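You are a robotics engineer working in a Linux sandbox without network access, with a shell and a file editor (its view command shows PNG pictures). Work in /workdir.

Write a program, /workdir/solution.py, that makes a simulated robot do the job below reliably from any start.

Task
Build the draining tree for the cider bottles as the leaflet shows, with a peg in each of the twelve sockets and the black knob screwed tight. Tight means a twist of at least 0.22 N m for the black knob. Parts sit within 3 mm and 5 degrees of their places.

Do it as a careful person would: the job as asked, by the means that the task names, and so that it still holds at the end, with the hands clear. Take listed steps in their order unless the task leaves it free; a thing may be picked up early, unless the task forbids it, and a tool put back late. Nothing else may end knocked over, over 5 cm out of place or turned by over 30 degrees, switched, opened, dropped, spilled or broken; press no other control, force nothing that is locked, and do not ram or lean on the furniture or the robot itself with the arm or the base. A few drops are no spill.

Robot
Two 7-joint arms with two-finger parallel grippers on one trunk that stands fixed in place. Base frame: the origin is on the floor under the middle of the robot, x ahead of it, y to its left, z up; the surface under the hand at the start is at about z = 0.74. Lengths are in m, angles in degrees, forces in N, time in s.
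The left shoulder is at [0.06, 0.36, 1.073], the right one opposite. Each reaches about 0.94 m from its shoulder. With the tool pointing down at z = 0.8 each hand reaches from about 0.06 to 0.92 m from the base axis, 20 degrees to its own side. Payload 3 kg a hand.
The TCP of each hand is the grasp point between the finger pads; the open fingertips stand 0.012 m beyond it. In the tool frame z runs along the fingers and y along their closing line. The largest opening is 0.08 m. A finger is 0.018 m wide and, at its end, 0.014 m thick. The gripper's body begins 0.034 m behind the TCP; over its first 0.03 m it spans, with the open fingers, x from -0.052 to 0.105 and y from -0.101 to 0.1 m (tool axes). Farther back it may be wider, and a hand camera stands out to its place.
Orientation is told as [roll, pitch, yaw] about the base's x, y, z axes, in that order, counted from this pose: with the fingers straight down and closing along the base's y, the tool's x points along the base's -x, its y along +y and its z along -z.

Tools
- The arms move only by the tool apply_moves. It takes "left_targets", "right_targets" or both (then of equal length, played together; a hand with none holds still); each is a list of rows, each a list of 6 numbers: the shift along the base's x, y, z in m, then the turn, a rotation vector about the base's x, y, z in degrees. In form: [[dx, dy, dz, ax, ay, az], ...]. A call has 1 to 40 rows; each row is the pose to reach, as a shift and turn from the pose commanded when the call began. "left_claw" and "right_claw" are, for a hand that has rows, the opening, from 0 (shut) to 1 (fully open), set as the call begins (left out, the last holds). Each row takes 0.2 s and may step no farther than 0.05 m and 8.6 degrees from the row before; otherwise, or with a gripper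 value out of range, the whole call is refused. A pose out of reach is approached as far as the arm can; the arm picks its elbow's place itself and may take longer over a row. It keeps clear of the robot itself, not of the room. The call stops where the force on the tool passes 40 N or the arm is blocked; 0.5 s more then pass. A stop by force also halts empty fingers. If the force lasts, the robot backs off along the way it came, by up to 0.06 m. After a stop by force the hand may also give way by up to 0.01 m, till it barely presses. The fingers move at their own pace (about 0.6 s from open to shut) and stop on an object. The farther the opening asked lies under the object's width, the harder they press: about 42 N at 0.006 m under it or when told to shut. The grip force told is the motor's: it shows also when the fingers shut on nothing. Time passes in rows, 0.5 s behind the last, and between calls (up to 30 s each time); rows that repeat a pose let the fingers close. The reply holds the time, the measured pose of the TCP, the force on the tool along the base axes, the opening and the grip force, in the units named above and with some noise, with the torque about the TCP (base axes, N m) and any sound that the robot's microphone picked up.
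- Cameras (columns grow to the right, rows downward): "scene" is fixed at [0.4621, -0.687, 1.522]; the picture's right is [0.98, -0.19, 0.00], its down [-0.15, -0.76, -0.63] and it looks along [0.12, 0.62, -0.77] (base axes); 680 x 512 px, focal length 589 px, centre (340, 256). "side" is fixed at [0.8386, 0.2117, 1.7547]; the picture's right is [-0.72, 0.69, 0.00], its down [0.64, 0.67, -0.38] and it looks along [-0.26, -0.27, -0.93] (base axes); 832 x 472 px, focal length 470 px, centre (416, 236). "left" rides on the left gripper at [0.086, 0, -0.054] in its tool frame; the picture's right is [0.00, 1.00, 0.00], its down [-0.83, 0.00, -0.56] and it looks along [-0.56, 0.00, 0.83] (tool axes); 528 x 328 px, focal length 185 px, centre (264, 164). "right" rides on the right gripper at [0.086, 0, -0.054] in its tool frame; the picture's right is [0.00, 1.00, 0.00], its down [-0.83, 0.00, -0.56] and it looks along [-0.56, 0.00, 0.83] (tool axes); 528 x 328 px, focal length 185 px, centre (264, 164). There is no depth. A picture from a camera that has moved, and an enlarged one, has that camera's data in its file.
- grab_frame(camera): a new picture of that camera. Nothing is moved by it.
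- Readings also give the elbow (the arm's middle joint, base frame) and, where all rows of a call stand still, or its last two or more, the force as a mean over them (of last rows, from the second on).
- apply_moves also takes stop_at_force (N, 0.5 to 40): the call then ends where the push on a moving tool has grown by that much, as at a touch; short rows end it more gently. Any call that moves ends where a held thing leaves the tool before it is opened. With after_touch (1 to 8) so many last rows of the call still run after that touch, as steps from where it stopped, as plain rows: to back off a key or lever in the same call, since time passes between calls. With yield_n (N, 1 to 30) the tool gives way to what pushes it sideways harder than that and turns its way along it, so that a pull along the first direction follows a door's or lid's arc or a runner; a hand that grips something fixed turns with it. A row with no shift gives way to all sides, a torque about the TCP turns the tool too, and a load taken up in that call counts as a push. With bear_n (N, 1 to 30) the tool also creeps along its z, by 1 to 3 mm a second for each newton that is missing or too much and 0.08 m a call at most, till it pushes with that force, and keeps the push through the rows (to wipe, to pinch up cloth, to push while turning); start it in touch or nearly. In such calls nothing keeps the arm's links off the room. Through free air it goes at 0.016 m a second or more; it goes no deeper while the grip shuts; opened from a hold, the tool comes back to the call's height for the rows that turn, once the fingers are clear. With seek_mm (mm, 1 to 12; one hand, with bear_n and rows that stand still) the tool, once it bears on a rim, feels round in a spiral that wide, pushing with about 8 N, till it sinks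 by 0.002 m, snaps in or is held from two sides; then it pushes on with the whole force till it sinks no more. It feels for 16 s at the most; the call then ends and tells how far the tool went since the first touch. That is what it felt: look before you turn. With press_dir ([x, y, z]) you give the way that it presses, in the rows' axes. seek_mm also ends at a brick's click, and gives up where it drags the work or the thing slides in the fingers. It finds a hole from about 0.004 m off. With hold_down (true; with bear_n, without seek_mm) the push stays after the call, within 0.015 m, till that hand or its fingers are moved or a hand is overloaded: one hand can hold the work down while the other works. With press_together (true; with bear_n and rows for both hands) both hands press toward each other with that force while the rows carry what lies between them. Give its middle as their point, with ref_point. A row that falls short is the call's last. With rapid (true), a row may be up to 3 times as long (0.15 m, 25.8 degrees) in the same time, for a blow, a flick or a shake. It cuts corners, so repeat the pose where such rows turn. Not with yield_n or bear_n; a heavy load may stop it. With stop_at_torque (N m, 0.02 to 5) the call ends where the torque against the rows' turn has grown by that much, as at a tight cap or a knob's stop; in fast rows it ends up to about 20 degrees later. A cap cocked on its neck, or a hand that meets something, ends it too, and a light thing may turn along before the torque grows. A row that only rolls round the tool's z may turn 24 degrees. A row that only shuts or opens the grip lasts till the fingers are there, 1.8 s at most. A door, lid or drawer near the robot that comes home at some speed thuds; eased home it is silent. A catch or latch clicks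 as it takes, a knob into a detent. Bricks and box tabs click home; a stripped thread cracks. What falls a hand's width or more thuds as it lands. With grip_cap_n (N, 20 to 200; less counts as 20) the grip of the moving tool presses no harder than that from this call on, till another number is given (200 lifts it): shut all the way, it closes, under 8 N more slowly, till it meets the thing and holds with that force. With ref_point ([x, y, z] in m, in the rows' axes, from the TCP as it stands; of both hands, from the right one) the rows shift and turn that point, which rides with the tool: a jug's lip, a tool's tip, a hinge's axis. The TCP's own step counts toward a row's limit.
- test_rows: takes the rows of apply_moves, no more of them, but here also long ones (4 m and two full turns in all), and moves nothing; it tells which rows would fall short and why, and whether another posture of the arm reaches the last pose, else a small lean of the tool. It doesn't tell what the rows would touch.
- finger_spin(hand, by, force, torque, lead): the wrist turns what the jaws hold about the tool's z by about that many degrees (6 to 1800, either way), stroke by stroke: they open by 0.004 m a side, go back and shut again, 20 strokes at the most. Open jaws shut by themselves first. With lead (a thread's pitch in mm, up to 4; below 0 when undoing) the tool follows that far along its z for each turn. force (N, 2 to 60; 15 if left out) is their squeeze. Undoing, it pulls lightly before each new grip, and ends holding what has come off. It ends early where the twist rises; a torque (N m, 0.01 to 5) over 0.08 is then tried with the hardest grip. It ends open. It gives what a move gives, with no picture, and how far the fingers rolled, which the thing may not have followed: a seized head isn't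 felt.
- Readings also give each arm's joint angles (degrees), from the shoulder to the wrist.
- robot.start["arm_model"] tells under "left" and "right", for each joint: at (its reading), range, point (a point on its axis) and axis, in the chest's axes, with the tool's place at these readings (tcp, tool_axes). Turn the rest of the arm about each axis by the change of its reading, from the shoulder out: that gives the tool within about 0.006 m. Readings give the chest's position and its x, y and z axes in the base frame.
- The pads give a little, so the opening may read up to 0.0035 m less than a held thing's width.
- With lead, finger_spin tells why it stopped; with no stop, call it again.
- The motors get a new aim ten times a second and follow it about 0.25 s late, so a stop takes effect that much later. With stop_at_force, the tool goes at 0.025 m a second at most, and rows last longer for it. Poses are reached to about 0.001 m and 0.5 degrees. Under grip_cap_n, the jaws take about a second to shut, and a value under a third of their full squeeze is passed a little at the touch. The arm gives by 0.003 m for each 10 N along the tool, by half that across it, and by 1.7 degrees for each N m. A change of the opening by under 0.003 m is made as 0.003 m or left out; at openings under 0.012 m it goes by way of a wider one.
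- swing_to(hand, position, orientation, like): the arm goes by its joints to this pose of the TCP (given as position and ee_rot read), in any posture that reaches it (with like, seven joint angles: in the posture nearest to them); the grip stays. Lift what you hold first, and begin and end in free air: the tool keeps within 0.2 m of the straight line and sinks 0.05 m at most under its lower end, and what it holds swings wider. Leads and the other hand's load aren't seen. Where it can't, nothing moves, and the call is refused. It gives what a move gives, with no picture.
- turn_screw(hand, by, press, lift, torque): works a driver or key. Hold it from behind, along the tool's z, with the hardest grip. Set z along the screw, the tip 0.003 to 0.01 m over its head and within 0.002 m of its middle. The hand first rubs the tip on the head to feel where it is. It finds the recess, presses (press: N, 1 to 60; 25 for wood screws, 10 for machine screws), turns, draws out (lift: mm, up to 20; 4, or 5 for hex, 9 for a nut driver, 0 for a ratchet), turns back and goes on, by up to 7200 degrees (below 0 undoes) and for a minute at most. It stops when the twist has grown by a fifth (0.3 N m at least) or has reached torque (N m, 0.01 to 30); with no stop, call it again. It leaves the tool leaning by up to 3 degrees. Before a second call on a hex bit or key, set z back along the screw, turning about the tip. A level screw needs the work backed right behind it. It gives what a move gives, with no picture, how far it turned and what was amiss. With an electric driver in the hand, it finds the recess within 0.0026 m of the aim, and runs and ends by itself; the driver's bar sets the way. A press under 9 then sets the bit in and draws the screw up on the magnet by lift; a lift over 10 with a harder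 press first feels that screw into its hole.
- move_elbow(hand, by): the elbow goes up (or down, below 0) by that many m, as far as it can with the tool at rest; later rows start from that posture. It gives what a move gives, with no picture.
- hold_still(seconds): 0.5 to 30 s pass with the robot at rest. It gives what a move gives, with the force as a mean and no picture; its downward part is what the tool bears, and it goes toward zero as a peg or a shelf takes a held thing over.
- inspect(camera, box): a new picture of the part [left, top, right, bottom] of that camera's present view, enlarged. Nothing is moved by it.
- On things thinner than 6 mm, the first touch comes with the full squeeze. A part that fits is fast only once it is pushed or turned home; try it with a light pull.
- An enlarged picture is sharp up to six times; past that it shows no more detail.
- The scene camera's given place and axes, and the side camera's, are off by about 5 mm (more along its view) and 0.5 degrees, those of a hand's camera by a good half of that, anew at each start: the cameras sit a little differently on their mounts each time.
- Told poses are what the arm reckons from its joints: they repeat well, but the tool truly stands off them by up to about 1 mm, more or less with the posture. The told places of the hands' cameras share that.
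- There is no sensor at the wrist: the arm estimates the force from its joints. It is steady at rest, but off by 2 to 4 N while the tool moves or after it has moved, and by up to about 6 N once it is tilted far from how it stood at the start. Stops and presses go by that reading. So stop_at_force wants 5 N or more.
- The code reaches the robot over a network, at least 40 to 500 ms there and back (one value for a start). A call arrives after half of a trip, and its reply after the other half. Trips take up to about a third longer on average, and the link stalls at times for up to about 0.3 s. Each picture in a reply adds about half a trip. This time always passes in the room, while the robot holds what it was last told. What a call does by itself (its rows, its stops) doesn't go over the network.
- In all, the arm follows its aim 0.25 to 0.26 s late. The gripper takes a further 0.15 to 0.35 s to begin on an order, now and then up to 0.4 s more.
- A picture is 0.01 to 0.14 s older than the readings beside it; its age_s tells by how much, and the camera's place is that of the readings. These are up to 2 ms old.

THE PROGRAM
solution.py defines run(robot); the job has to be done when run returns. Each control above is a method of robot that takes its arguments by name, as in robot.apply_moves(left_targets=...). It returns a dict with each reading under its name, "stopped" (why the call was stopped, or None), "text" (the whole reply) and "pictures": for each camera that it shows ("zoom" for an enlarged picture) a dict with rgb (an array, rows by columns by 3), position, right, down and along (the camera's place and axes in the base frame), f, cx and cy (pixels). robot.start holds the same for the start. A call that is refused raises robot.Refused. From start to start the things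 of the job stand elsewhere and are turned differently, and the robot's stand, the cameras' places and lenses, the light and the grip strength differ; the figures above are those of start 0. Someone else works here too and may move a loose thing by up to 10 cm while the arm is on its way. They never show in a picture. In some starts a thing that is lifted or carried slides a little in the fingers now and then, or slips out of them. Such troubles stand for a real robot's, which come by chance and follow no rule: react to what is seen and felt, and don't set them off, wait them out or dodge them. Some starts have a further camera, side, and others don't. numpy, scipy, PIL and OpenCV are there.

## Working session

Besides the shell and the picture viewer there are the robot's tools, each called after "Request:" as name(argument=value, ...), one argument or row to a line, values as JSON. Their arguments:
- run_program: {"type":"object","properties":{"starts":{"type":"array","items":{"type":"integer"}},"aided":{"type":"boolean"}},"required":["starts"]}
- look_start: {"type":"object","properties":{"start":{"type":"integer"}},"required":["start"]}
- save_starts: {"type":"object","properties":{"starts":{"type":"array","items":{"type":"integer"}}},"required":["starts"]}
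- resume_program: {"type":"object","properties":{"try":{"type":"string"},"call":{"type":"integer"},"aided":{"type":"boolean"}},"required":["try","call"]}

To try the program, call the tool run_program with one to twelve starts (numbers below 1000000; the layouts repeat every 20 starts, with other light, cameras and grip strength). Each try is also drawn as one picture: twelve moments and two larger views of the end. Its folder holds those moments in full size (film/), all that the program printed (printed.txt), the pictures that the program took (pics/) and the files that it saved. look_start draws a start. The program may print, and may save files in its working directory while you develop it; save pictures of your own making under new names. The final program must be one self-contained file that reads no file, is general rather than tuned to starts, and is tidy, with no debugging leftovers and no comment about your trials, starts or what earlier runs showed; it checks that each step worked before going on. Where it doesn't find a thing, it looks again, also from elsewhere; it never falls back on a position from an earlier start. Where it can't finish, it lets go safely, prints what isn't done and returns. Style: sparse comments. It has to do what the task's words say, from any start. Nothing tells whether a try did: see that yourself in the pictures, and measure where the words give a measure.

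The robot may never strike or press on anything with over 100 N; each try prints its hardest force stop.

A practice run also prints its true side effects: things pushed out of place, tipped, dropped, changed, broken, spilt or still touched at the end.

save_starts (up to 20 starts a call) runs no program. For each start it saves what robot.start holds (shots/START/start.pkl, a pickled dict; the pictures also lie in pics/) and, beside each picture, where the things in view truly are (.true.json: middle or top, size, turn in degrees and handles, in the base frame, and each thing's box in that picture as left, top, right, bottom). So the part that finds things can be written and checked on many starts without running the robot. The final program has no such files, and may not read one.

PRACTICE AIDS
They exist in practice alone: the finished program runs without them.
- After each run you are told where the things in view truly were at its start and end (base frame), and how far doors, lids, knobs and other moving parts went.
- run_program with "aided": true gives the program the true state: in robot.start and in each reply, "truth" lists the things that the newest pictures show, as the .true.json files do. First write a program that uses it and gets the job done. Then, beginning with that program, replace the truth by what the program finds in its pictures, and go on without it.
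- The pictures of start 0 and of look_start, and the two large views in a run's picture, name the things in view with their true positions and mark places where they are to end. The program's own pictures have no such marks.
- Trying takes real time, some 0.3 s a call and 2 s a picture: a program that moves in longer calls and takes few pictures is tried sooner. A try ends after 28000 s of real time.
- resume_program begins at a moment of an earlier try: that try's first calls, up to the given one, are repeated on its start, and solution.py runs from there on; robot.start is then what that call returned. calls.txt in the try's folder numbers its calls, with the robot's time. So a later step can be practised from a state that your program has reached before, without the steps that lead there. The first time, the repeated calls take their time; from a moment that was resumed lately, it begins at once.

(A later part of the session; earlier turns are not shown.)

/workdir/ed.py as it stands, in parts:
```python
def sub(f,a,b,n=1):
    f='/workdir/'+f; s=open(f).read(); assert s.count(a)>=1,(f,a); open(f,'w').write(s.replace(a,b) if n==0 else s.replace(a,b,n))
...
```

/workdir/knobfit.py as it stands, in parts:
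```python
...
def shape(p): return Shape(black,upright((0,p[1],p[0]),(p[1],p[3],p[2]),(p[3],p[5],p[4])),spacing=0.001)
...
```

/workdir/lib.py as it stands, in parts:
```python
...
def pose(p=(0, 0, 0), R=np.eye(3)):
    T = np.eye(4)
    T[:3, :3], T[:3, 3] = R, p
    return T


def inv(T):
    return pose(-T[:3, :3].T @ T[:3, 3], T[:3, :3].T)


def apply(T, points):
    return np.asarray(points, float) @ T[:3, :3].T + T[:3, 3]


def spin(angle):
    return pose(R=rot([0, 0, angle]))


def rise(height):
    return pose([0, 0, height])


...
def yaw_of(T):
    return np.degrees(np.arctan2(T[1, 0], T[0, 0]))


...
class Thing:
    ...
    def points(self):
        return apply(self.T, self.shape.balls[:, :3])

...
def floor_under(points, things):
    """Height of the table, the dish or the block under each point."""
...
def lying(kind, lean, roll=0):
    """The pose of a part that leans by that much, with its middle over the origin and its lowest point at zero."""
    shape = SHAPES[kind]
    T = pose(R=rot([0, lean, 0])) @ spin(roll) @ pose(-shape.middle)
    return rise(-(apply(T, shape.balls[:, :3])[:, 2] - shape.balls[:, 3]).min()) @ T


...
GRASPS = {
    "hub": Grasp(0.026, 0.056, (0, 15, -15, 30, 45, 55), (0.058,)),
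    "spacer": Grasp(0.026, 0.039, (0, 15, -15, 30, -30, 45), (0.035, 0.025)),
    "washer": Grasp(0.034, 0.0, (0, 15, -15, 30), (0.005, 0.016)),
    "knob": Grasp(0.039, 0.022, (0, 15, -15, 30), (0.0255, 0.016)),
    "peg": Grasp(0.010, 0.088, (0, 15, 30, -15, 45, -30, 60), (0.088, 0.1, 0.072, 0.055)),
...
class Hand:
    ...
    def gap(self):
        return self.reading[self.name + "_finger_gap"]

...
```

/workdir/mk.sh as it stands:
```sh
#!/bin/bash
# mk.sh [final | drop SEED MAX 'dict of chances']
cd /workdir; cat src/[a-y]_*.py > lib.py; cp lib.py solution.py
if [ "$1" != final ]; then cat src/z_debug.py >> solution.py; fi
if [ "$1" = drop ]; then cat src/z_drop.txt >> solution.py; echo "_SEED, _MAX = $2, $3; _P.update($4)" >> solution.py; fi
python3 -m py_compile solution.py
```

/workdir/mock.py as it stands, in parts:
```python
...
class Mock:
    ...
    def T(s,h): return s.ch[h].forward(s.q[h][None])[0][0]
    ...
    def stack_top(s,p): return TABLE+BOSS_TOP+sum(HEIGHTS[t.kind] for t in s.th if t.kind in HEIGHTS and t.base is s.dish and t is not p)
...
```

```bash
cd /workdir && cat src/p_job.py src/z_debug.py src/z_drop.txt
```

```text
# ---------------------------------------------------------------- the job

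KNOB_TORQUE = 0.45
THREAD_START = 0.008
FEELING_ROUND = [r * np.array([np.cos(a), np.sin(a)]) for r, n in ((0, 1), (0.0013, 6), (0.0026, 8), (0.004, 10))
                 for a in np.arange(n) * 2 * np.pi / n]

Plan = namedtuple("Plan", "cost hand part T grip width axis posture")


class Job:
    def __init__(self, robot):
        self.scene = Scene()
        self.arms = Arms(robot, self.scene)
        self.eyes = Eyes(self.arms, self.scene)
        self.hands = self.arms.hands

    # ---- choosing a hand and a grip

    def rate_seat(self, hand, room, kind, seat, grip, width, turns):
        """Costs and postures for bringing a part to its seat, and how far above it the part is let go."""
        gap, grip = width + CLEARANCE, seat.tool_pose(kind, grip)
        on_rod = seat.base is self.scene.dish
        last = lowest_on_rod(self.scene.rod, seat.T, grip, gap) if on_rod else 0.0
        cost, postures = rate_strokes(hand.chain, hand.q, room, place_strokes(seat.T, grip, turns, seat.entry, last), gap)
        if on_rod and kind == "knob" and lean_of(grip) < 168:
            cost[:] = np.inf
        return cost + 15 * last + 10 * (last > 0.075), postures, last

    def rate_takes(self, hand, room, ways, width):
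        """Costs and postures for the ways to take a part."""
        strokes = np.array([way.stroke for way in ways])
        cost, postures = rate_strokes(hand.chain, hand.q, room, strokes, opening(ways[0].part, width))
        for k, (part, _, _, stroke) in enumerate(ways):
            slant = 1 - unit((stroke[0] - stroke[-1])[:3, 3])[2]
            cost[k] += 0.5 * part.tries + slant + part.askew * 5 * (1 + stroke[0, 2, 2] + abs(stroke[0, 2, 1]))
            cost[k] -= 0.1 * sum(t.base is part.base for t in self.scene.loose(part.kind))
        return cost, postures

    def plan(self, parts, seats):
        """The hand, part and grip that are best for both picking up and putting in, or None."""
        kind, best = parts[0].kind, Plan(np.inf, *[None] * 7)
        rooms = {hand: self.arms.room(hand) for hand in self.hands}
        for grip in grips(kind, parts[0].askew):
            ways = [way for part in parts for way in takes(part, grip, 15 if len(parts) < 3 else 30, self.scene.rod_top)]
            for hand, room in rooms.items():
                cost = grip.cost + 0.3 * hand.parked
                if not ways or not seats or cost >= best.cost:
                    continue
                pick, postures = self.rate_takes(hand, room, ways, grip.width)
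                if cost + pick.min() >= best.cost:
                    continue
                place = np.min([self.rate_seat(hand, room, kind, seat, grip.T, grip.width, TURNS)[0] for seat in seats], 0)
                period = seats[0].period or 15
                cost += pick + [place[np.abs(wrap(TURNS - way.turn, period)) < 7.6].min() for way in ways]
                k = cost.argmin()
                if cost[k] < best.cost:
                    part, T, turn, stroke = ways[k]
                    turned = (T, spin(turn) @ grip.T) if kind == "hub" else (T @ spin(turn), grip.T)
                    axis = unit((stroke[0] - stroke[-1])[:3, 3])
                    best = Plan(cost[k], hand, part, *turned, grip.width, axis, postures[k])
        return best if best.hand else None

    def options(self, parts, goal):
        """Parts and seats for them, the most wanted first: the goal, else a place for a better grip."""
        fallen = sorted((p for p in parts if p.askew), key=lambda p: p.tries)
        groups = [[p] for p in fallen]
        groups.insert(sum(p.tries < 4 for p in fallen), [p for p in parts if not p.askew])
        for group in filter(None, groups):
            yield group, [goal]
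            for part in [p for p in group if not p.base]:
                for seats in self.scene.stations(part):
                    yield [part], seats
                part.tries += 4

    # ---- picking up and putting in

    def pick(self, plan):
        """Takes the planned part. Returns False if it turns out to be elsewhere."""
        hand, part, grip, axis = plan.hand, plan.part, plan.grip, plan.axis
        part.T = plan.T
        part.tries += 1
        self.arms.go(hand, plan.posture)
        hand.open(opening(part, plan.width))
        if self.eyes.notice_moves(hand):
            return False
        start = hand.T
        try:
            hand.move(pose(HOVER * axis) @ part.T @ grip)
            if self.eyes.locate(hand, part):
                goal = part.T @ grip
                hand.slide(pose(-0.003 * part.askew * axis) @ goal, axis, 10)
                if (hand.T - goal)[:3, 3] @ axis > 0.003:
                    part.lost = part.askew
                    raise Trouble(f"the fingers met something on their way to the {part.kind}")
                hand.take(part, plan.width)
        finally:
            hand.move(pose((start - hand.T)[:3, 3] @ axis * axis) @ hand.T)
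        if not hand.held and part.askew:
            part.lost = True
        elif not hand.held:
            self.eyes.find(part.base or part)
        return bool(hand.held)

    def bring(self, hand, seats):
        """Takes the held part before the best of the seats. Returns that, the tool's pose there and the last height."""
        part = hand.held
        for _ in range(3):
            hold, room, options = hand.hold, self.arms.room(hand), []
            for seat in seats:
                turns = np.arange(0, 360, seat.period or 15)
                cost, postures, last = self.rate_seat(hand, room, part.kind, seat, inv(hold), hand.width, turns)
                options.append((cost.min(), seat, turns[cost.argmin()], postures[cost.argmin()], last))
            cost, seat, turn, posture, last = min(options, key=lambda o: o[0], default=[np.inf] * 5)
            if not np.isfinite(cost):
                break
            self.arms.go(hand, posture)
            self.eyes.check_approach(hand, seat)
            slip = inv(hold) @ hand.hold
            if norm(slip[:3, 3]) < 0.004 and lean_of(slip) < 4:
                return seat, seat.T @ spin(turn) @ seat.tool_pose(part.kind, inv(hand.hold)), last
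        raise Trouble(f"the {part.kind} can't be brought to its place in this grip")

    def feed(self, hand, goal, axis, overshoot, play):
        """Pushes gently along axis to goal, feeling round where the part catches on an edge."""
        side = unit(np.cross(axis, np.cross(hand.T[:3, 1], axis)))
        sideways = np.array([side, np.cross(axis, side)])
        centre, deepest, tries = np.zeros(2), np.inf, 0
        while tries < len(FEELING_ROUND):
            offset = centre + FEELING_ROUND[tries]
            hand.slide(pose(offset @ sideways - overshoot * axis) @ goal, axis, 10)
            left = (hand.T[:3, 3] - goal[:3, 3]) @ axis
            if left < play:
                return
            if left < deepest - 0.004:
                centre, deepest, tries = offset, left, 0
            tries += 1
            hand.move(pose(0.003 * axis) @ hand.T)
        raise Trouble(f"the {hand.held.kind} doesn't go in")

    def tighten(self, hand, seat):
        """Screws the knob down, with the tool on the rod's axis."""
        offset = inv(seat.T) @ hand.T
        if norm(offset[:2, 3]) > 0.0015 or lean_of(offset) < 178:
            hand.release()
            hand.move(pose(seat.T[:3, 3] + (THREAD_START + GRASPS["knob"].height) * UP, tool(yaw_of(hand.T) + 180, 0)))
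        for _ in range(6):
            reply = hand.call("finger_spin", hand=hand.name, by=1800, force=15, torque=KNOB_TORQUE, lead=1.25)
            if "torque" in (reply["stopped"] or ""):
                return
        raise Trouble("the knob doesn't come tight")

    def place(self, hand, seats):
        """Puts the held part on one of the seats and makes sure that it is there."""
        part = hand.held
        seat, home, last = self.bring(hand, seats)
        axis, screwed = seat.T[:3, 2], part.kind == "knob" and seat.base is self.scene.dish
        try:
            hand.move(pose((seat.entry + 0.012) * axis) @ home)
            hand.slide(pose((seat.entry + 0.004) * axis) @ home, axis)
            goal = pose((THREAD_START if screwed else last) * axis) @ home
            self.feed(hand, goal, axis, 0.006 if screwed or last < 0.001 else 0, seat.play)
            part.lost = True
            if screwed:
                hand.held = None
                self.tighten(hand, seat)
            hand.release()
        finally:
            hand.move(pose((seat.entry + LEAD) * axis) @ home)
        if not seat.lean:
            self.eyes.confirm(part, seat if seat.base else Seat(None, level(part.T, TABLE), 0, 0), hand)

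    def set_down(self, hand):
        """Frees the hand, putting what it holds somewhere on the table."""
        part = hand.held
        for seats in (*self.scene.stations(part), [Seat(None, T, 0.03, 0.06) for T in self.scene.free_spots(part)]):
            try:
                return self.place(hand, seats)
            except Trouble:
                if not hand.held:
                    return

    def advance(self, kind, goal):
        """Does the next thing that is needed to get a part onto the goal."""
        scene = self.scene
        for hand in self.hands:
            if hand.held:
                self.set_down(hand)
        if not scene.rod_measured:
            self.eyes.locate_rod()
        parts = [p for p in scene.loose(kind) if not p.lost]
        for part in scene.loose(kind):
            if part.lost and (part.tries < 4 or not parts):
                self.eyes.recover(part, goal)
                part.tries += 4 * part.lost
                return
        for group, seats in self.options(parts, goal):
            plan = self.plan(group, seats)
            if plan:
                return self.pick(plan) and self.place(plan.hand, seats)
        raise Trouble(f"no hand can take a {kind}")

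    def install(self, kind, goal, slack=180):
        """Keeps at it till a part sits on the goal, turned to within slack, and returns that part."""
        wanted = self.scene.loose(kind)
        for hand in self.hands:
            hand.chain.shunned.clear()
        for _ in range(14):
            try:
                self.advance(kind, goal)
            except Trouble as trouble:
                print(f"{trouble}; trying again")
                self.scene.rod_measured = False
                self.arms.shun()
            for part in [p for p in wanted if p.base is goal.base]:
                if abs(wrap(yaw_of(inv(goal.T) @ part.T), 60)) < slack:
                    return part
                part.base, part.askew = None, True
            if min(part.tries for part in wanted) >= 24:
                break
        raise Trouble(f"no {kind} could be put in")

    # ---- the leaflet's steps

    def thread(self, kind, yaw=0, slack=180):
        height = BOSS_TOP + sum(HEIGHTS[t.kind] for t in self.scene.stack)
        entry = ROD_TOP - height
        seat = Seat(self.scene.dish, rise(height) @ spin(yaw), entry, 0.018 if entry > 0.05 else 0.003, 60 * (kind == "hub"))
        self.scene.stack.append(self.install(kind, seat, slack))

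    def lower_hub(self):
        """No socket is to point straight away from the robot, where the arms reach least."""
        self.thread("hub", 30 - yaw_of(self.scene.dish.T), 12)

    def upper_hub(self):
        """Its sockets go between those of the lower hub."""
        self.thread("hub", yaw_of(inv(self.scene.dish.T) @ self.scene.stack[0].T) + 30, 3)

    def add_pegs(self):
        hub = [t for t in self.scene.stack if t.kind == "hub"][-1]
        for socket in sorted(SOCKETS, key=lambda S: -(hub.T @ S)[0, 3]):
            self.install("peg", Seat(hub, socket @ rise(-SOCKET_DEPTH), SOCKET_DEPTH, 0.018))

    def withdraw(self):
        for hand in self.hands:
            if hand.held:
                self.set_down(hand)
        for hand in sorted(self.hands, key=lambda h: h.parked):
            if self.scene.things and not hand.parked:
                self.arms.travel(hand, hand.parking)


def run(robot):
    job = Job(robot)
    steps = [("finding the parts", job.eyes.survey),
             ("the lower hub", job.lower_hub),
             ("the lower pegs", job.add_pegs),
             ("the spacer", lambda: job.thread("spacer")),
             ("the upper hub", job.upper_hub),
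             ("the washer", lambda: job.thread("washer")),
             ("the knob", lambda: job.thread("knob")),
             ("the upper pegs", job.add_pegs)]
    try:
        while steps:
            steps[0][1]()
            steps.pop(0)
    except (Trouble, robot.Refused) as trouble:
        print(f"Stopped: {trouble}. Not done: {', '.join(name for name, _ in steps)}.")
    try:
        job.withdraw()
    except (Trouble, robot.Refused) as trouble:
        print(f"The hands couldn't be taken clear: {trouble}.")


# ---- debugging layer (not part of the final program)
import time as _time, pickle as _pickle, sys as _sys, traceback as _tb
np.set_printoptions(precision=1, suppress=True, linewidth=200)
_LOG = open('log.txt', 'w', buffering=1); _JOB = [None]; _N = [0]; _T0 = _time.time(); _CALLS = [0]; _FITS = []
def _rd(): return _JOB[0].hands[0].reading
def _log(*a): print(f"[{_rd()['time_s']:.0f}|{_CALLS[0]}]" if _JOB[0] else '', *a, file=_LOG)
def _truth(T, shape):
    tr = _rd().get('truth') or []
    if len(shape.edges) or not tr: return ''
    c = apply(T, [0, 0, 0.033] if len(shape.cylinders) > 8 else shape.middle if shape is not SHAPES['dish'] and shape is not SHAPES['rod'] else [0, 0, 0.116])
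    t = min(tr, key=lambda t: norm(c - t['centre']))
    return f" truth{(c - t['centre']) * 1000}" + (f" dyaw {wrap(yaw_of(T) - t['yaw'], 60):.1f}" if 'hub' in t['name'] else '') if norm(c - t['centre']) < 0.02 else ''
def _dump(views, shape, T0, T, share, who, sigma=None, frame=None):
    _N[0] += 1; name = next((n for n, s in SHAPES.items() if s is shape), 'pads' if len(shape.edges) else 'hub+'); D = inv(T0) @ T
    _log(f"  fit#{_N[0]} {who} {name} share {share:.2f} d{D[:3, 3] * 1000} r{rotvec(D[:3, :3])} at{T[:3, 3] * 1000} L{lean_of(T):.0f}" + _truth(T, shape))
    if not views: return
    _pickle.dump(([dict(rgb=cv2.imencode('.jpg', np.clip(v.rgb, 0, 255).astype(np.uint8), [1, 97])[1], f=v.f, cx=v.centre[0], cy=v.centre[1], camera=v.camera, blockers=[(getattr(b, 'kind', None) or b.shape.boxes[0][0][1] * 2, b.T) for b in v.blockers]) for v in views], name, [T0], sigma, frame, (), T @ inv(T0), share, who), open(f'fit{_N[0]:03d}.pkl', 'wb'))
    ims = []
    for v in views:
        im = np.clip(v.rgb, 0, 255)[:, :, ::-1].astype(np.uint8).copy()
        for u in v.project(apply(T, v.outline(shape, T)[0])): im[int(u[1]), int(u[0])] = (0, 255, 0)
        cv2.putText(im, f"{_N[0]} {who} {share:.2f}", (3, 14), 0, 0.5, (0, 255, 255), 1); ims.append(cv2.resize(im, (528, 328), interpolation=cv2.INTER_AREA))
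    cv2.imwrite(f'fit{_N[0]:03d}.jpg', np.hstack(ims))
_fit = fit
def fit(views, parts, sigma, frame, *a, **k):
    M, share = _fit(views, parts, sigma, frame, *a, **k); f = _sys._getframe(1)
    while f.f_code.co_name.startswith('<'): f = f.f_back
    if f.f_code.co_name == 'best': _FITS.append((share, M @ parts[0][1]))
    elif f.f_code.co_name != 'fit_freely': _dump(views, parts[0][0], parts[0][1], M @ parts[0][1], share, f.f_code.co_name, sigma, frame)
    return M, share
_ff = fit_freely
def fit_freely(views, shape, poses):
    T, share = _ff(views, shape, poses); _dump(views, shape, poses[len(poses) // 2 if len(poses) == 7 else 0], T, share, _sys._getframe(1).f_code.co_name); return T, share
_sf = search_fallen
def search_fallen(views, kind, allowed, things):
    t = _time.process_time(); found = _sf(views, kind, allowed, things)
    _log(f"  search {kind} {len(views)} cpu {_time.process_time() - t:.1f}", ' '.join(f"{s:.2f}{(apply(T, SHAPES[kind].middle) * 1000).round().astype(int)}L{lean_of(T):.0f}" for s, T in found[:4]))
    if len(views) == 1 and found: _dump(views, SHAPES[kind], found[0][1], found[0][1], found[0][0], 'panorama')
    return found
_mh = Eyes.measure_hold
def _jmh(self, view, hand):
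    H = hand.hold; T0 = hand.held.T; _FITS.clear(); r = _mh(self, view, hand); D = hand.hold @ inv(H)
    share = min(_FITS, key=lambda f: np.abs(f[1] - hand.held.T).max())[0]
    _dump([view.without(hand.held)], hand.held.shape, T0, hand.held.T, share, 'measure_hold', None, hand.T)
    if norm(D[:3, 3]) > 0.0025 or norm(rotvec(D[:3, :3])) > 1.5: _log(f"SLID {hand.held.kind} {D[:3, 3] * 1000} {rotvec(D[:3, :3])} n{len(_FITS)}", ' '.join(f'{f[0]:.2f}' for f in _FITS[:9]))
    return r
Eyes.measure_hold = _jmh
class _Robot:
    def __init__(self, robot): self._r = robot; self.start = robot.start; self.Refused = robot.Refused
    def __getattr__(self, control):
        def call(**k):
            name = k.get('hand') or k.get('camera') or ('left' if 'left_targets' in k else 'right')
            try: r = getattr(self._r, control)(**k); _CALLS[0] += 1
            except self.Refused as e: _log('  REFUSED', control, str(e)[:300], 'q', np.array(_rd()[name + '_joint angles']), 'to', np.array(k.get('like', 0))); raise
            extra = [l[:110] for l in r['text'].split('\n') if l.startswith(('heard', 'fingers rolled', 'strokes'))]
            if r['stopped'] or extra: _log(f"  {name} {control} {(r['stopped'] or '')[:75]} {extra or ''} p{np.array(r[name + '_position']) * 1000} gap {r[name + '_finger_gap']}")
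            if control == 'swing_to' and not r['stopped'] and np.abs(np.array(r[name + '_joint angles']) - k['like']).max() > 20: _log('  posture off', np.array(r[name + '_joint angles']), np.array(k['like']))
            if k.get(name + '_claw') == 0: _log(f"  grip gap {r[name + '_finger_gap']}")
            return r
        return call
def _wrap(cls, name, show=lambda a, r: ''):
    f = getattr(cls, name)
    def g(self, *a, **k):
        t = _time.process_time()
        try: r = f(self, *a, **k)
        except Trouble as e:
            if not hasattr(e, 'told'): _log(f"{name}: TROUBLE {e}"); e.told = 1
            raise
        s = show(a, r)
        if s is not None: _log(f"{name} {s} cpu {_time.process_time() - t:.1f}")
        return r
    setattr(cls, name, g)
_sn = lambda S: (S[0].base.kind if S[0].base else f'table{S[0].lean}') if S else '-'
_wrap(Job, 'plan', lambda a, p: f"{'ASKEW ' * bool(p.part.askew)}{p.part.kind} to {_sn(a[1])} {p.hand.name} cost {p.cost:.2f} tilt {180 - lean_of(p.grip):.0f} lean {180 - lean_of(p.T @ p.grip):.0f} h {p.grip[2, 3] * 1000:.0f} w {p.width * 1000:.0f} at{p.part.T[:3, 3] * 1000} q{p.posture.round()}" if p else f'NONE {a[0][0].kind} to {_sn(a[1])}')
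_wrap(Job, 'feed', lambda a, r: f"left {(a[0].T - a[1])[:3, 3] @ a[2] * 1000:.1f} F{a[0].reading[a[0].name + '_ft_force']}")
_wrap(Job, 'bring', lambda a, r: f"last {r[2] * 1000:.0f} q{a[0].q.round()} gap {a[0].gap}")
_wrap(Job, 'pick', lambda a, r: None if r else 'again')
_wrap(Job, 'set_down'); _wrap(Job, 'advance', lambda a, r: None); _wrap(Job, 'install', lambda a, r: None)
_wrap(Job, 'thread', lambda a, r: a[0] + ' ' + ' '.join(f"{yaw_of(t.T):.1f}" + _truth(t.T, t.shape) for t in _JOB[0].scene.stack if t.kind == 'hub'))
_wrap(Eyes, 'find', lambda a, r: a[0].kind)
_wrap(Eyes, 'recover', lambda a, r: f"{a[0].kind} {'LOST' if a[0].lost else 'found'} L{lean_of(a[0].T):.0f} at{a[0].middle * 1000}" + _truth(a[0].T, a[0].shape))
_wrap(Eyes, 'notice_moves', lambda a, r: 'MOVED' if r else None)
_wrap(Eyes, 'survey', lambda a, r: f"{_JOB[0].scene.bounds} " + ' '.join(f"{t.kind}{t.T[:2, 3] * 1000}" for t in _JOB[0].scene.things if t.kind != 'peg'))
_init = Job.__init__
def _jinit(self, robot): _init(self, robot); _JOB[0] = self
Job.__init__ = _jinit
_plan = Job.plan
def _jplan(self, parts, seats):
    if parts[0].askew and seats and seats[0].base and seats[0].base.kind != 'block':
        A = self.scene.all; _pickle.dump(dict(all=[(t.kind, t.T, A.index(t.base) if t.base else None, t.askew, t.lost) for t in A], part=A.index(parts[0]), bounds=self.scene.bounds, q=[h.q for h in self.hands],
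            seat=(A.index(seats[0].base), seats[0].local, seats[0].entry, seats[0].play, seats[0].period)), open(f'plan{_CALLS[0]}.pkl', 'wb'))
    return _plan(self, parts, seats)
Job.plan = _jplan
_run = run
def run(robot):
    try: _run(_Robot(robot))
    except Exception: _log('CRASH', ' < '.join(f'{f.name}:{f.lineno}' for f in _tb.extract_tb(_sys.exc_info()[2])[::-1] if f.name != 'g'), repr(_sys.exc_info()[1])); print('CRASH')
    finally: _log(f"real {_time.time() - _T0:.0f} cpu {_time.process_time():.0f}")
_route = route
def route(chain, room, start, goal, gap, load, rest):
    t = _time.process_time(); way = _route(chain, room, start, goal, gap, load, rest)
    if way is None or _time.process_time() - t > 3:
        _log(f"  route {None if way is None else len(way)} cpu {_time.process_time() - t:.1f}")
        _pickle.dump((chain.__dict__, room.balls, room.far_edge, start, goal, gap, load, rest), open(f'route{_CALLS[0]}.pkl', 'wb'))
    return way


# ---- injected drops (practice only)
_DROP = dict(armed=None, count=0, carry=None, rng=None)
_P = dict(hub=0.4, spacer=0.5, washer=0.4, knob=0.6, peg=0.2)
_swing = Hand.swing
def _dswing(self, goal):
    D = _DROP
    if D['rng'] is None: D['rng'] = np.random.default_rng(int(abs(self.robot.start['left_position'][0] * 1e4) + self.lens['rgb'].sum()) + _SEED)
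    part, rng = self.held, D['rng']
    if part and not hasattr(part, 'rolled'):
        part.rolled = 1; D['armed'] = part if rng.random() < _P[part.kind] and D['count'] < _MAX else None
    line = joint_line(self.q, goal); P = self.chain.forward(line)[0]
    if part and D['armed'] is part and (norm((P[-1] - P[0])[:3, 3]) > 0.12 or rng.random() < 0.4):
        D['armed'] = None; D['count'] += 1
        k = int(rng.uniform(0, 0.9) * len(line))
        if k > 1: _swing(self, line[k])
        rest = self.chain.forward(np.linspace(line[k], goal, 200))[0]; T = self.T; rows = []; last = T
        for Q in rest:
            if norm((Q - last)[:3, 3]) > 0.04 or norm(rotvec(Q[:3, :3] @ last[:3, :3].T)) > 7 or Q is rest[-1]:
                rows.append([*(Q[:3, 3] - T[:3, 3]).tolist(), *rotvec(Q[:3, :3] @ T[:3, :3].T).tolist()]); last = Q
        self.robot.apply_moves(**{self.name + '_targets': rows[:4] or [[0] * 6], self.name + '_claw': (min(self.width + 0.03, 0.08)) / 0.08})
        _log(f"DROP {part.kind} at {T[:3, 3] * 1000} lean {lean_of(T @ self.hold):.0f}")
        self.call('apply_moves', **{self.name + '_targets': [[0] * 6], self.name + '_claw': 0.001})
    return _swing(self, goal)
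Hand.swing = _dswing
```

```bash
cd /workdir && cat mock.py feas.py t16.py lg.sh ed.py
```

```text
import sys,os,pickle,importlib.util,numpy as np
import lib as L
from lib import *
COL=dict(hub=(130,35,30),spacer=(40,55,90),washer=(200,170,70),knob=(45,46,48),peg=(185,150,115),dish=(205,200,182),rod=(130,128,120),block=(145,120,92),leaflet=(180,172,155))
class Refused(Exception): pass
class Mock:
    Refused=Refused
    def __init__(s,n,events=None):
        s.start=pickle.load(open(f'/workdir/shots/{n}/start.pkl','rb')); lay=pickle.load(open(f'/workdir/lay/{n}.pkl','rb')); s.near=lay['near']
        s.th=[]; s.t=0; s.rng=np.random.default_rng(n); s.events=events; s.worst=1; s.nspin=0; s.picks=0
        for k,T in lay['things']:
            t=Thing(k,T); s.th.append(t)
            if k=='dish': s.dish=t; s.th.append(Thing('rod',T,t))
            if k=='block': s.th+=[Thing('peg',T@H,t) for H in HOLES]
        s.ch={h:Chain(s.start,h) for h in HANDS}; s.q={h:np.array(s.start[h+'_joint angles'],float) for h in HANDS}
        s.gap={h:0.08 for h in HANDS}; s.held={h:None for h in HANDS}; s.hold={}
        s.mount={h:pose(MOUNT[:3,3]+s.rng.normal(0,0.002,3),rot(s.rng.normal(0,0.17,3))@MOUNT[:3,:3]) for h in HANDS}
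    def T(s,h): return s.ch[h].forward(s.q[h][None])[0][0]
    def reply(s,stopped=None,**k):
        r=dict(stopped=stopped,text='',time_s=s.t,**k)
        for h in HANDS:
            T=s.T(h); r[h+'_position']=T[:3,3].round(4).tolist(); r[h+'_ee_rot']=Rotation.from_matrix(T[:3,:3]@DOWNWARD).as_euler('xyz',degrees=True).round(1).tolist()
            r[h+'_joint angles']=s.q[h].round(1).tolist(); r[h+'_finger_gap']=s.gap[h]; r[h+'_ft_force']=[0,0,0]
        return r
    def setq(s,h,q):
        s.q[h]=q
        if s.held[h]: s.held[h].T=s.T(h)@s.hold[h]
    def watch(s,h,qs,what):
        f=Room([t for t in s.th if t is not s.held[h]],s.near+0.72).space(s.ch[h],np.array(qs),s.gap[h]).min()
        if f<-0.0015: print(f'  mock: {h} touches something in {what} at t={s.t:.0f}: {f*1000:.1f}')
    def stack_top(s,p): return TABLE+BOSS_TOP+sum(HEIGHTS[t.kind] for t in s.th if t.kind in HEIGHTS and t.base is s.dish and t is not p)
    def sunk(s,p):
        if p.kind=='peg':
            for hub in [t for t in s.th if t.kind=='hub' and t.base is s.dish]:
                for S in SOCKETS:
                    for e in(0,0.11):
                        x=apply(inv(hub.T@S),apply(p.T,[0,0,e]))
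                        if norm(x[:2])<0.007 and -0.04<x[2]<0: return (-x[2]-(0.03 if norm(x[:2])<0.0025 else 0)),hub
        elif norm((p.T-s.dish.T)[:2,3])<0.012:
            z=min(p.T[2,3],apply(p.T,[0,0,HEIGHTS[p.kind]])[2]); off=norm((p.T-s.dish.T)[:2,3])
            return (TABLE+ROD_TOP if off>0.003 else TABLE+SHOULDER if off>0.0015 and p.kind!='knob' else s.stack_top(p)+0.008*(p.kind=='knob'))-z,s.dish
        return TABLE-p.points[:,2].min()-0.0005,None
    def apply_moves(s,stop_at_force=None,**k):
        h='left' if 'left_targets' in k else 'right'; rows=np.array(k[h+'_targets'],float); assert len(rows)<=40
        d=np.diff(np.vstack([np.zeros(6),rows]),axis=0); assert norm(d[:,:3]).max()<=0.05
        if h+'_claw' in k:
            g=k[h+'_claw']*0.08; p=s.held[h]
            if p and g>s.gap[h]:
                s.held[h]=None; _,p.base=s.sunk(p)
                if p.base is s.dish: p.T=pose([*s.dish.T[:2,3],s.stack_top(p)])@spin(yaw_of(p.T))
            elif not p:
                for t in s.th:
                    if t.kind in GRASPS and g<GRASPS[t.kind].width<s.gap[h]:
                        x=apply(inv(s.T(h)),apply(t.T,np.outer(np.linspace(0,HEIGHTS.get(t.kind,0.11),40),UP)))
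                        m=(np.abs(x[:,0])<0.009)&(np.abs(x[:,1])<s.gap[h]/2)&(np.abs(x[:,2]-0.003)<0.009)
                        if m.any(): s.held[h]=t; s.hold[h]=pose([0,-x[m,1].mean(),0])@inv(s.T(h))@t.T; t.base=None; g=GRASPS[t.kind].width-0.001; s.picks+=1; break
            else: g=s.gap[h]
            s.gap[h]=g
        T0=s.T(h); qs=[s.q[h]]; prev=np.zeros(6)
        for r in rows:
            for f in np.linspace(0,1,(int(norm((r-prev)[:3])/0.001) if stop_at_force and s.held[h] else 0)+2)[1:]:
                x=prev+(r-prev)*f; q,ok=s.ch[h].solve(pose(T0[:3,3]+x[:3],rot(x[3:])@T0[:3,:3])[None],s.q[h][None],5)
                b=s.sunk(s.held[h])[0] if s.held[h] else 0
                old=s.q[h]; s.setq(h,q[0])
                if s.held[h] and s.sunk(s.held[h])[0]>max(b,0.0005)+1e-4: s.setq(h,old); s.watch(h,qs,'rows'); return s.reply('force')
            if not ok[0]: print('  mock: row out of reach',s.t)
            prev=r; qs.append(s.q[h]); s.t+=0.2
        s.watch(h,qs,'rows'); s.t+=0.5
        if s.events: s.events(s,h,'rows')
        return s.reply()
    def swing_to(s,hand,position,orientation,like):
        s.watch(hand,joint_line(s.q[hand],np.array(like)),'swing'); s.t+=1+np.abs(s.q[hand]-like).max()/50; s.setq(hand,np.array(like))
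        if s.events: s.events(s,hand,'swing')
        return s.reply()
    def finger_spin(s,hand,**k):
        s.nspin+=1; s.t+=60; s.apply_moves(**{hand+'_targets':[[0]*6],hand+'_claw':0.7})
        return s.reply('the twist at the wrist rose to the torque asked for' if s.nspin>2 else None)
    def render(s,h,box):
        z=528/(box[2]-box[0]); P=dict(rgb=np.zeros((328,528,3)),f=185.1*z,cx=(264-box[0])*z,cy=(164-box[1])*z)
        T=s.T(h); v=View(P,T@s.mount[h]); uv=np.stack(np.meshgrid(np.arange(528)+.5,np.arange(328)+.5),-1).reshape(-1,2); R=v.ray(uv)
        g=v.ground(uv,TABLE); dist=norm(g-v.eye); on=(g[:,0]>s.near)&(g[:,0]<s.near+0.72)&(g[:,1]>-0.6)&(g[:,1]<0.7)
        im=np.where(on[:,None],[85.,105,118],[150.,135,110]); y=s.gap[h]/2
        B=[(t.shape,t.T,COL[t.kind]) for t in s.th]+[(Shape(None,boxes=mirrored([((-.0087,y,-.00605),(.0087,y+.00817,.009)),((.008,y,-.00605),(.00871,y+.00933,.009))])),T,(50,50,50)),
           (Shape(None,boxes=mirrored([((-.0086,y+.00817,-.036),(.0086,y+.014,.009))])+[((-.02,-.1,-.11),(.02,.1,-.034))],spacing=0.05),T,(210,210,210))]
        for sh,Tb,c in B:
            e=apply(inv(Tb),v.eye); r=R@Tb[:3,:3]; i=np.flatnonzero(norm(np.cross(r,sh.middle-e))<sh.radius)
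            if len(i): d=sh.hits(e,r[i]); m=(d<dist[i])&(d>0); dist[i[m]]=d[m]; im[i[m]]=c
        P['rgb']=np.clip(cv2.GaussianBlur(im.reshape(328,528,3),(0,0),0.8)+s.rng.normal(0,2,(328,528,3)),0,255).astype(np.uint8); return P
    def grab_frame(s,camera): return s.reply(pictures={camera:s.render(camera,[0,0,528,328])})
    def inspect(s,camera,box): return s.reply(pictures={'zoom':s.render(camera,box)})
    def verdict(s):
        on=[t for t in s.th if t.base is s.dish and t.kind!='rod']; on.sort(key=lambda t:t.T[2,3]); hubs=[t for t in on if t.kind=='hub']
        return ' '.join(t.kind for t in on)+f" pegs {[sum(t.base is h for t in s.th) for h in hubs]} stagger {wrap(yaw_of(hubs[-1].T)-yaw_of(hubs[0].T)-30,60) if hubs else 0:.1f} t={s.t:.0f}"
def go(n,events=None,tag=''):
    d=f'/workdir/mk/{n}{tag}'; os.system(f'rm -rf {d}'); os.makedirs(d); os.chdir(d)
    sp=importlib.util.spec_from_file_location('sol','/workdir/solution.py'); m=importlib.util.module_from_spec(sp); sp.loader.exec_module(m)
    r=Mock(n,events); m.run(r); print(n,tag,r.verdict(),open('log.txt').read().split('\n')[-2]); os.system("grep -h 'CRASH\\|TROUBLE' log.txt | cut -c1-220 | head -5")
if __name__=='__main__':
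    for n in sys.argv[1:]: go(int(n))
import sys,pickle,numpy as np, lib as L
from lib import *
class R:
    Refused=Exception
    def __init__(s,n): s.start=pickle.load(open(f'/workdir/shots/{n}/start.pkl','rb'))
def load(f,n=None):
    d=pickle.load(open(f,'rb')); import re
    n=int(re.search(r'start(\d+)',f).group(1))%20 if n is None else n
    job=Job(R(n)); S=job.scene; S.bounds=d['bounds']
    for k,T,b,a,l in d['all']:
        t=Thing(k,T); t.askew,t.lost=a,l; S.all.append(t)
    for t,x in zip(S.all,d['all']): t.base=S.all[x[2]] if x[2] is not None else None
    S.dish=next(t for t in S.all if t.kind=='dish'); S.rod=next(t for t in S.all if t.kind=='rod')
    for h,q in zip(job.hands,d['q']): setq(h,q)
    b,*r=d['seat']; return job,S.all[d['part']],Seat(S.all[b],*r)
def setq(h,q):
    T=h.chain.forward(q[None])[0][0]; h.reading[h.name+'_joint angles']=q; h.reading[h.name+'_position']=T[:3,3]
    h.reading[h.name+'_ee_rot']=Rotation.from_matrix(T[:3,:3]@DOWNWARD).as_euler('xyz',degrees=True)
def show(p): return 'NONE' if p is None else f"{p.hand.name} cost {p.cost:.1f} tilt {180-lean_of(p.grip):.0f} lean {180-lean_of(p.T@p.grip):.0f} h {p.grip[2,3]*1000:.0f} w {p.width*1000:.0f}"
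def layout(n,move={}):
    lay=pickle.load(open(f'/workdir/lay/{n}.pkl','rb')); job=Job(R(n)); S=job.scene; S.bounds=(np.array([lay['near'],-0.6]),np.array([lay['near']+0.72,0.7]))
    for k,T in lay['things']:
        if k=='leaflet': S.all.append(Thing(k,T)); continue
        t=S.add(k); S.shift(t,pose([*move.get(k,(0,0)),0])@T); t.lost=False
    for h in job.hands: setq(h,h.parking)
    return job
def put(job,kind,yaw=0):
    S=job.scene; t=S.loose(kind)[0]; t.T=pose(S.dish.T[:3,3]+UP*(BOSS_TOP+sum(HEIGHTS[x.kind] for x in S.stack)))@spin(yaw); t.base=S.dish; S.stack.append(t); return t
def fill(job,hub,ks):
    for k in ks: p=job.scene.loose('peg')[0]; p.T=hub.T@SOCKETS[k]@rise(-0.03); p.base=hub
def sock(hub,k): return Seat(hub,SOCKETS[k]@rise(-0.03),0.03,0.018)
from feas import *
import collections,time
def scenario(seed,kind,lean,where):
    rng=np.random.default_rng(seed); job=layout(int(rng.integers(10))); S=job.scene; goal=None
    def seat(k,yaw=0):
        h=BOSS_TOP+sum(HEIGHTS[t.kind] for t in S.stack); return Seat(S.dish,rise(h)@spin(yaw-yaw_of(S.dish.T)),ROD_TOP-h,0.018,60*(k=='hub'))
    tier=rng.integers(2); n=int(rng.integers(6)); order=[0,5,1,4,2,3]
    for k in ['hub','peg','spacer','hub2','washer','knob','peg2']:
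        if k==kind+('2' if tier and kind in('hub','peg') else ''):
            if kind=='peg': fill(job,hub,order[:n]); goal=sock(hub,order[n])
            else: goal=seat(kind,30*(k=='hub'))
            break
        if k=='peg': fill(job,hub,range(6))
        else:
            t=put(job,k.rstrip('2'),30*(k=='hub'))
            if k[:3]=='hub': hub=t
    part=S.loose(kind)[0]; part.base=None; others=[t for t in S.things if t is not part]; tree=cKDTree(np.vstack([t.points for t in others]))
    for _ in range(20000):
        r=rng.uniform(0.02,0.08) if where=='dish' else rng.uniform(0.12,0.33); a=rng.uniform(0,6.3); p=S.dish.T[:3,3]+[r*np.cos(a),r*np.sin(a),0.0078*(where=='dish')]
        part.T=pose(p)@spin(rng.uniform(0,360))@lying(kind,lean,30); P=part.points
        if p[0]>S.bounds[0][0]+0.05 and p[0]<0.88 and (P[:,2]-part.shape.balls[:,3]-floor_under(P,others)).min()>-0.0005 and (tree.query(P)[0]-part.shape.balls[:,3]).min()>0.003 and (where!='dish' or norm((P-S.dish.T[:3,3])[P[:,2]<0.772,:2]).min()>0.02):
            part.askew=True; return job,part,goal
    return None,None,None
if __name__=='__main__':
  for spec in sys.argv[2:]:
    kind,lean,where=spec.split(':'); C=collections.Counter(); bad=[]; t=time.time()
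    for seed in range(int(sys.argv[1])):
        job,part,goal=scenario(seed,kind,float(lean),where)
        if not job: continue
        for i,s in enumerate(([goal],*job.scene.stations(part))):
            if job.plan([part],s): break
        else: i='none'; bad.append(seed)
        C[i]+=1
    print(spec,dict(C),bad,f'{time.time()-t:.0f}s',flush=True)
#!/bin/bash
# condensed log: anomalies only
for d in "$@"; do echo "== $d"; grep -v 'grip gap\|\] plan \|\] survey\|bring last \|finger_spin  \[\|rose to the torque\|apply_moves stopped in row [0-9]* ([a-z]* hand): the force on the tool changed\|feed left -\?[0-3]\.' $d/log.txt | awk '!/fit#/ || /share 0\.[0-4]/' | sed 's/  */ /g' | cut -c1-${W:-170}; done
def sub(f,a,b,n=1):
    f='/workdir/'+f; s=open(f).read(); assert s.count(a)>=1,(f,a); open(f,'w').write(s.replace(a,b) if n==0 else s.replace(a,b,n))
def between(f,a,b,new):
    f='/workdir/'+f; s=open(f).read(); i=s.index(a); j=s.index(b,i) if b else len(s); open(f,'w').write(s[:i]+new+s[j:])
```

```bash
cd /workdir && export OMP_NUM_THREADS=1 OPENBLAS_NUM_THREADS=1 && ./mk.sh && (python3 mock.py 1 6 & python3 mock.py 3 8; wait)
```

```text
3  hub spacer hub washer knob pegs [6, 6] stagger -0.1 t=484 [484|337] real 115 cpu 113
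8  hub spacer hub washer knob pegs [6, 6] stagger 0.1 t=483 [483|337] real 120 cpu 230
1  hub spacer hub washer knob pegs [6, 6] stagger 0.0 t=482 [482|341] real 112 cpu 111
6  hub spacer hub washer knob pegs [6, 6] stagger -0.3 t=487 [487|336] real 132 cpu 240
```

```bash
cd /workdir && grep -l "events\|go(" t*.py; for f in $(grep -l "mock" t*.py); do echo "--- $f"; cat $f; done | head -120
```

```text
(no output)
```

```bash
cd /workdir && grep -l "mock" *.py; ls mk; cat exp_drop.py | head -50
```

```text
mock.py
0
1
2
3
4
5
6
7
8
9

def _mosaic(job, hand, tag):
    tiles = []
    for j in range(3):
        row = []
        for i in range(3):
            box = [i * 176, j * 109, (i + 1) * 176, (j + 1) * 109]
            p = hand.call('inspect', camera=hand.name, box=box)['pictures']['zoom']
            row.append(dict(p, rgb=cv2.imencode('.jpg', p['rgb'], [1, 97])[1], box=box))
        tiles += row
    r = hand.call('grab_frame', camera=hand.name); p = r['pictures'][hand.name]
    _pickle.dump(dict(tiles=tiles, whole=p, camera=hand.camera(), gain=hand.gain, T=hand.T, gap=hand.gap, truth=r.get('truth'), bounds=job.bounds,
                      things=[(t.kind, t.T) for t in job.things]), open(f'mos_{tag}.pkl', 'wb'))

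def _drop(job, kind, seat, rng, where):
    for _ in range(3):
        plan = job.plan(job.loose(kind), seat)
        if job.pick(plan): break
    hand = plan.hand; part = hand.held
    if where > 0:
        cost, postures, last = job.rate_seat(hand, job.room(hand), kind, seat, inv(hand.hold), TURNS)
        balls = part.shape.balls[::3]; load = np.column_stack([apply(hand.hold, balls[:, :3]), balls[:, 3]])
        way = [hand.q] + list(route(hand.chain, job.room(hand), hand.q, postures[cost.argmin()], hand.gap, load, hand.rest))
        lines = [joint_line(a, b) for a, b in zip(way, way[1:])]; n = int(where * sum(map(len, lines)))
        for l in lines:
            if n >= len(l): hand.swing(l[-1]); n -= len(l)
            else:
                if n > 1: hand.swing(l[n])
                poses = hand.chain.forward(l[min(n + 1, len(l) - 1):][:8])[0]; break
        rows = [P for a, b in zip([hand.T, *poses], poses) for P in straight(a, b, 0.04)]
    else: rows = [hand.T]
    T = hand.T; at = part.T
    hand.held = None
    r = hand.call('apply_moves', **{hand.name + '_targets': [[*(P[:3, 3] - T[:3, 3]).tolist(), *rotvec(P[:3, :3] @ T[:3, :3].T).tolist()] for P in rows], hand.name + '_claw': (hand.gap + 0.012) / 0.08})
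    hand.call('hold_still', seconds=1.5)
    _log('DROP', kind, where, 'from', at[:3, 3] * 1000, f'lean {lean_of(at):.0f}')
    job.things.remove(part)
    hand.move(rise(0.05) @ hand.T, 15)

def run(robot):
    job = Job(robot); rng = np.random.default_rng(int(abs(robot.start['left_position'][0] * 1e4)))
    try:
        job.survey(); job.sight_rod(job.hands[int(job.dish.T[1, 3] < 0)])
        _, lower = job.thread('hub')
        socks = sorted(SOCKETS, key=lambda S: -(lower.T @ S)[0, 3])
        seat = lambda k: Seat(lower.T @ socks[k] @ rise(-SOCKET_DEPTH), SOCKET_DEPTH, lower, 0)
        for k in range(2): job.install('peg', lambda: seat(k))
        top = Seat(pose(job.dish.T[:3, 3] + 0.141 * UP), ROD_TOP - 0.141, job.dish, 0)
        for kind, where in [('hub', rng.uniform(0.1, 0.7)), ('knob', rng.uniform(0, 0.8)), ('spacer', rng.uniform(0, 0.8)), ('washer', rng.uniform(0, 0.8)),
                            ('peg', 0), ('peg', rng.uniform(0.1, 0.3)), ('peg', rng.uniform(0.3, 0.6)), ('peg', rng.uniform(0.6, 0.95)), ('peg', rng.uniform(0.05, 0.9))]:
```

```bash
cd /workdir && python3 - <<'E'
from ed import *
sub('mock.py',"""                if p.base is s.dish: p.T=pose([*s.dish.T[:2,3],s.stack_top(p)])@spin(yaw_of(p.T))
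""","""                if p.base is s.dish: p.T=pose([*s.dish.T[:2,3],s.stack_top(p)])@spin(yaw_of(p.T))
                elif p.base is None: s.fall(p)
""")
sub('mock.py',"""    def apply_moves(s,""","""    def fall(s,p):
        others=[t for t in s.th if t is not p]; B=p.shape.balls; air=(p.points[:,2]-B[:,3]-floor_under(p.points,others)).min()
        if air<0.006:
            if air>-0.003: p.T=rise(-air)@p.T
            return
        tree=cKDTree(np.vstack([t.points for t in others])); c=p.middle; rng=s.rng
        for k in range(5000):
            lean=rng.choice(dict(hub=[65,126,0],spacer=[90,90,0],washer=[0],knob=[70,180,0],peg=[90])[p.kind]); xy=c[:2]+rng.normal(0,0.04+k*2e-5,2)
            z=floor_under(np.array([[*xy,0]]),others)[0]; p.T=pose([*xy,z])@spin(rng.uniform(0,360))@lying(p.kind,lean,30); P=p.points
            f=floor_under(P,others)
            if np.ptp(f)<0.002 and z<0.75 and (tree.query(P)[0]-B[:,3]).min()>0.004 and s.near+0.05<xy[0]<0.8: print(f'  mock: {p.kind} lies L{lean} at',(p.middle*1000).round()); return
    def apply_moves(s,""")
sub('mock.py',"""                    if t.kind in GRASPS and g<GRASPS[t.kind].width<s.gap[h]:""","""                    if t.kind=='hub' and g<0.052<s.gap[h] and s.gap[h]<0.064:
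                        x=apply(inv(s.T(h)),t.points); m=(np.abs(x[:,0])<0.009)&(np.abs(x[:,1])<s.gap[h]/2)&(np.abs(x[:,2]-0.003)<0.009)
                        if m.any() and np.ptp(x[m,1])>0.04: s.held[h]=t; s.hold[h]=inv(s.T(h))@t.T; t.base=None; g=np.ptp(x[m,1])-0.001; break
                    if t.kind in GRASPS and g<GRASPS[t.kind].width<s.gap[h]:""")
E
export OMP_NUM_THREADS=1 OPENBLAS_NUM_THREADS=1 && ./mk.sh drop 1 3 && (timeout 560 python3 mock.py 0 2 > /tmp/a.txt & timeout 560 python3 mock.py 4 5 > /tmp/b.txt; wait); cat /tmp/a.txt /tmp/b.txt
```

```text
[28|38] bring: TROUBLE the hub has slipped out of the fingers
[55|65] bring: TROUBLE the hub has slipped out of the fingers
[211|227] bring: TROUBLE the spacer has slipped out of the fingers
[31|39] bring: TROUBLE the hub has slipped out of the fingers
[58|68] bring: TROUBLE the dish isn't where it was
[87|97] bring: TROUBLE the hub has slipped out of the fingers
[144|156] bring: TROUBLE the dish isn't where it was
[197|206] bring: TROUBLE the peg has slipped out of the fingers
  mock: hub lies L0 at [679. 130. 773.]
the hub has slipped out of the fingers; trying again
  mock: hub lies L0 at [ 745. -414.  773.]
the hub has slipped out of the fingers; trying again
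  mock: spacer lies L0 at [428. 301. 762.]
the spacer has slipped out of the fingers; trying again
0  hub spacer hub washer knob pegs [6, 6] stagger 0.0 t=571 [571|425] real 159 cpu 157
  mock: hub lies L65 at [ 739. -158.  776.]
the hub has slipped out of the fingers; trying again
the dish isn't where it was; trying again
  mock: hub lies L126 at [735. 174. 770.]
the hub has slipped out of the fingers; trying again
the dish isn't where it was; trying again
  mock: peg lies L90 at [757. 233. 745.]
the peg has slipped out of the fingers; trying again
2  hub spacer hub washer knob pegs [6, 6] stagger -0.1 t=671 [671|519] real 208 cpu 359
[31|38] bring: TROUBLE the hub has slipped out of the fingers
[61|67] bring: TROUBLE the hub has slipped out of the fingers
[499|327] bring: TROUBLE the peg has slipped out of the fingers
[524|351] advance: TROUBLE the rod isn't seen clearly
[545|372] advance: TROUBLE the rod isn't seen clearly
[31|39] bring: TROUBLE the hub has slipped out of the fingers
[183|197] bring: TROUBLE the spacer has slipped out of the fingers
[675|740] install: TROUBLE no spacer could be put in
  mock: hub lies L0 at [760. 286. 773.]
the hub has slipped out of the fingers; trying again
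  mock: hub lies L126 at [ 676. -343.  770.]
the hub has slipped out of the fingers; trying again
  mock: peg lies L90 at [ 597. -181.  745.]
the peg has slipped out of the fingers; trying again
the rod isn't seen clearly; trying again
the rod isn't seen clearly; trying again
the rod isn't seen clearly; trying again
the rod isn't seen clearly; trying again
CRASH
4  hub spacer hub washer knob pegs [6, 1] stagger 0.1 t=619 [619|445] real 166 cpu 163
  mock: hub lies L126 at [704. 186. 770.]
the hub has slipped out of the fingers; trying again
  mock: right touches something in swing at t=145: -4.9
  mock: spacer lies L90 at [517. 125. 761.]
the spacer has slipped out of the fingers; trying again
Stopped: no spacer could be put in. Not done: the spacer, the upper hub, the washer, the knob, the upper pegs.
5  hub pegs [6] stagger -30.0 t=677 [677|741] real 333 cpu 492
```

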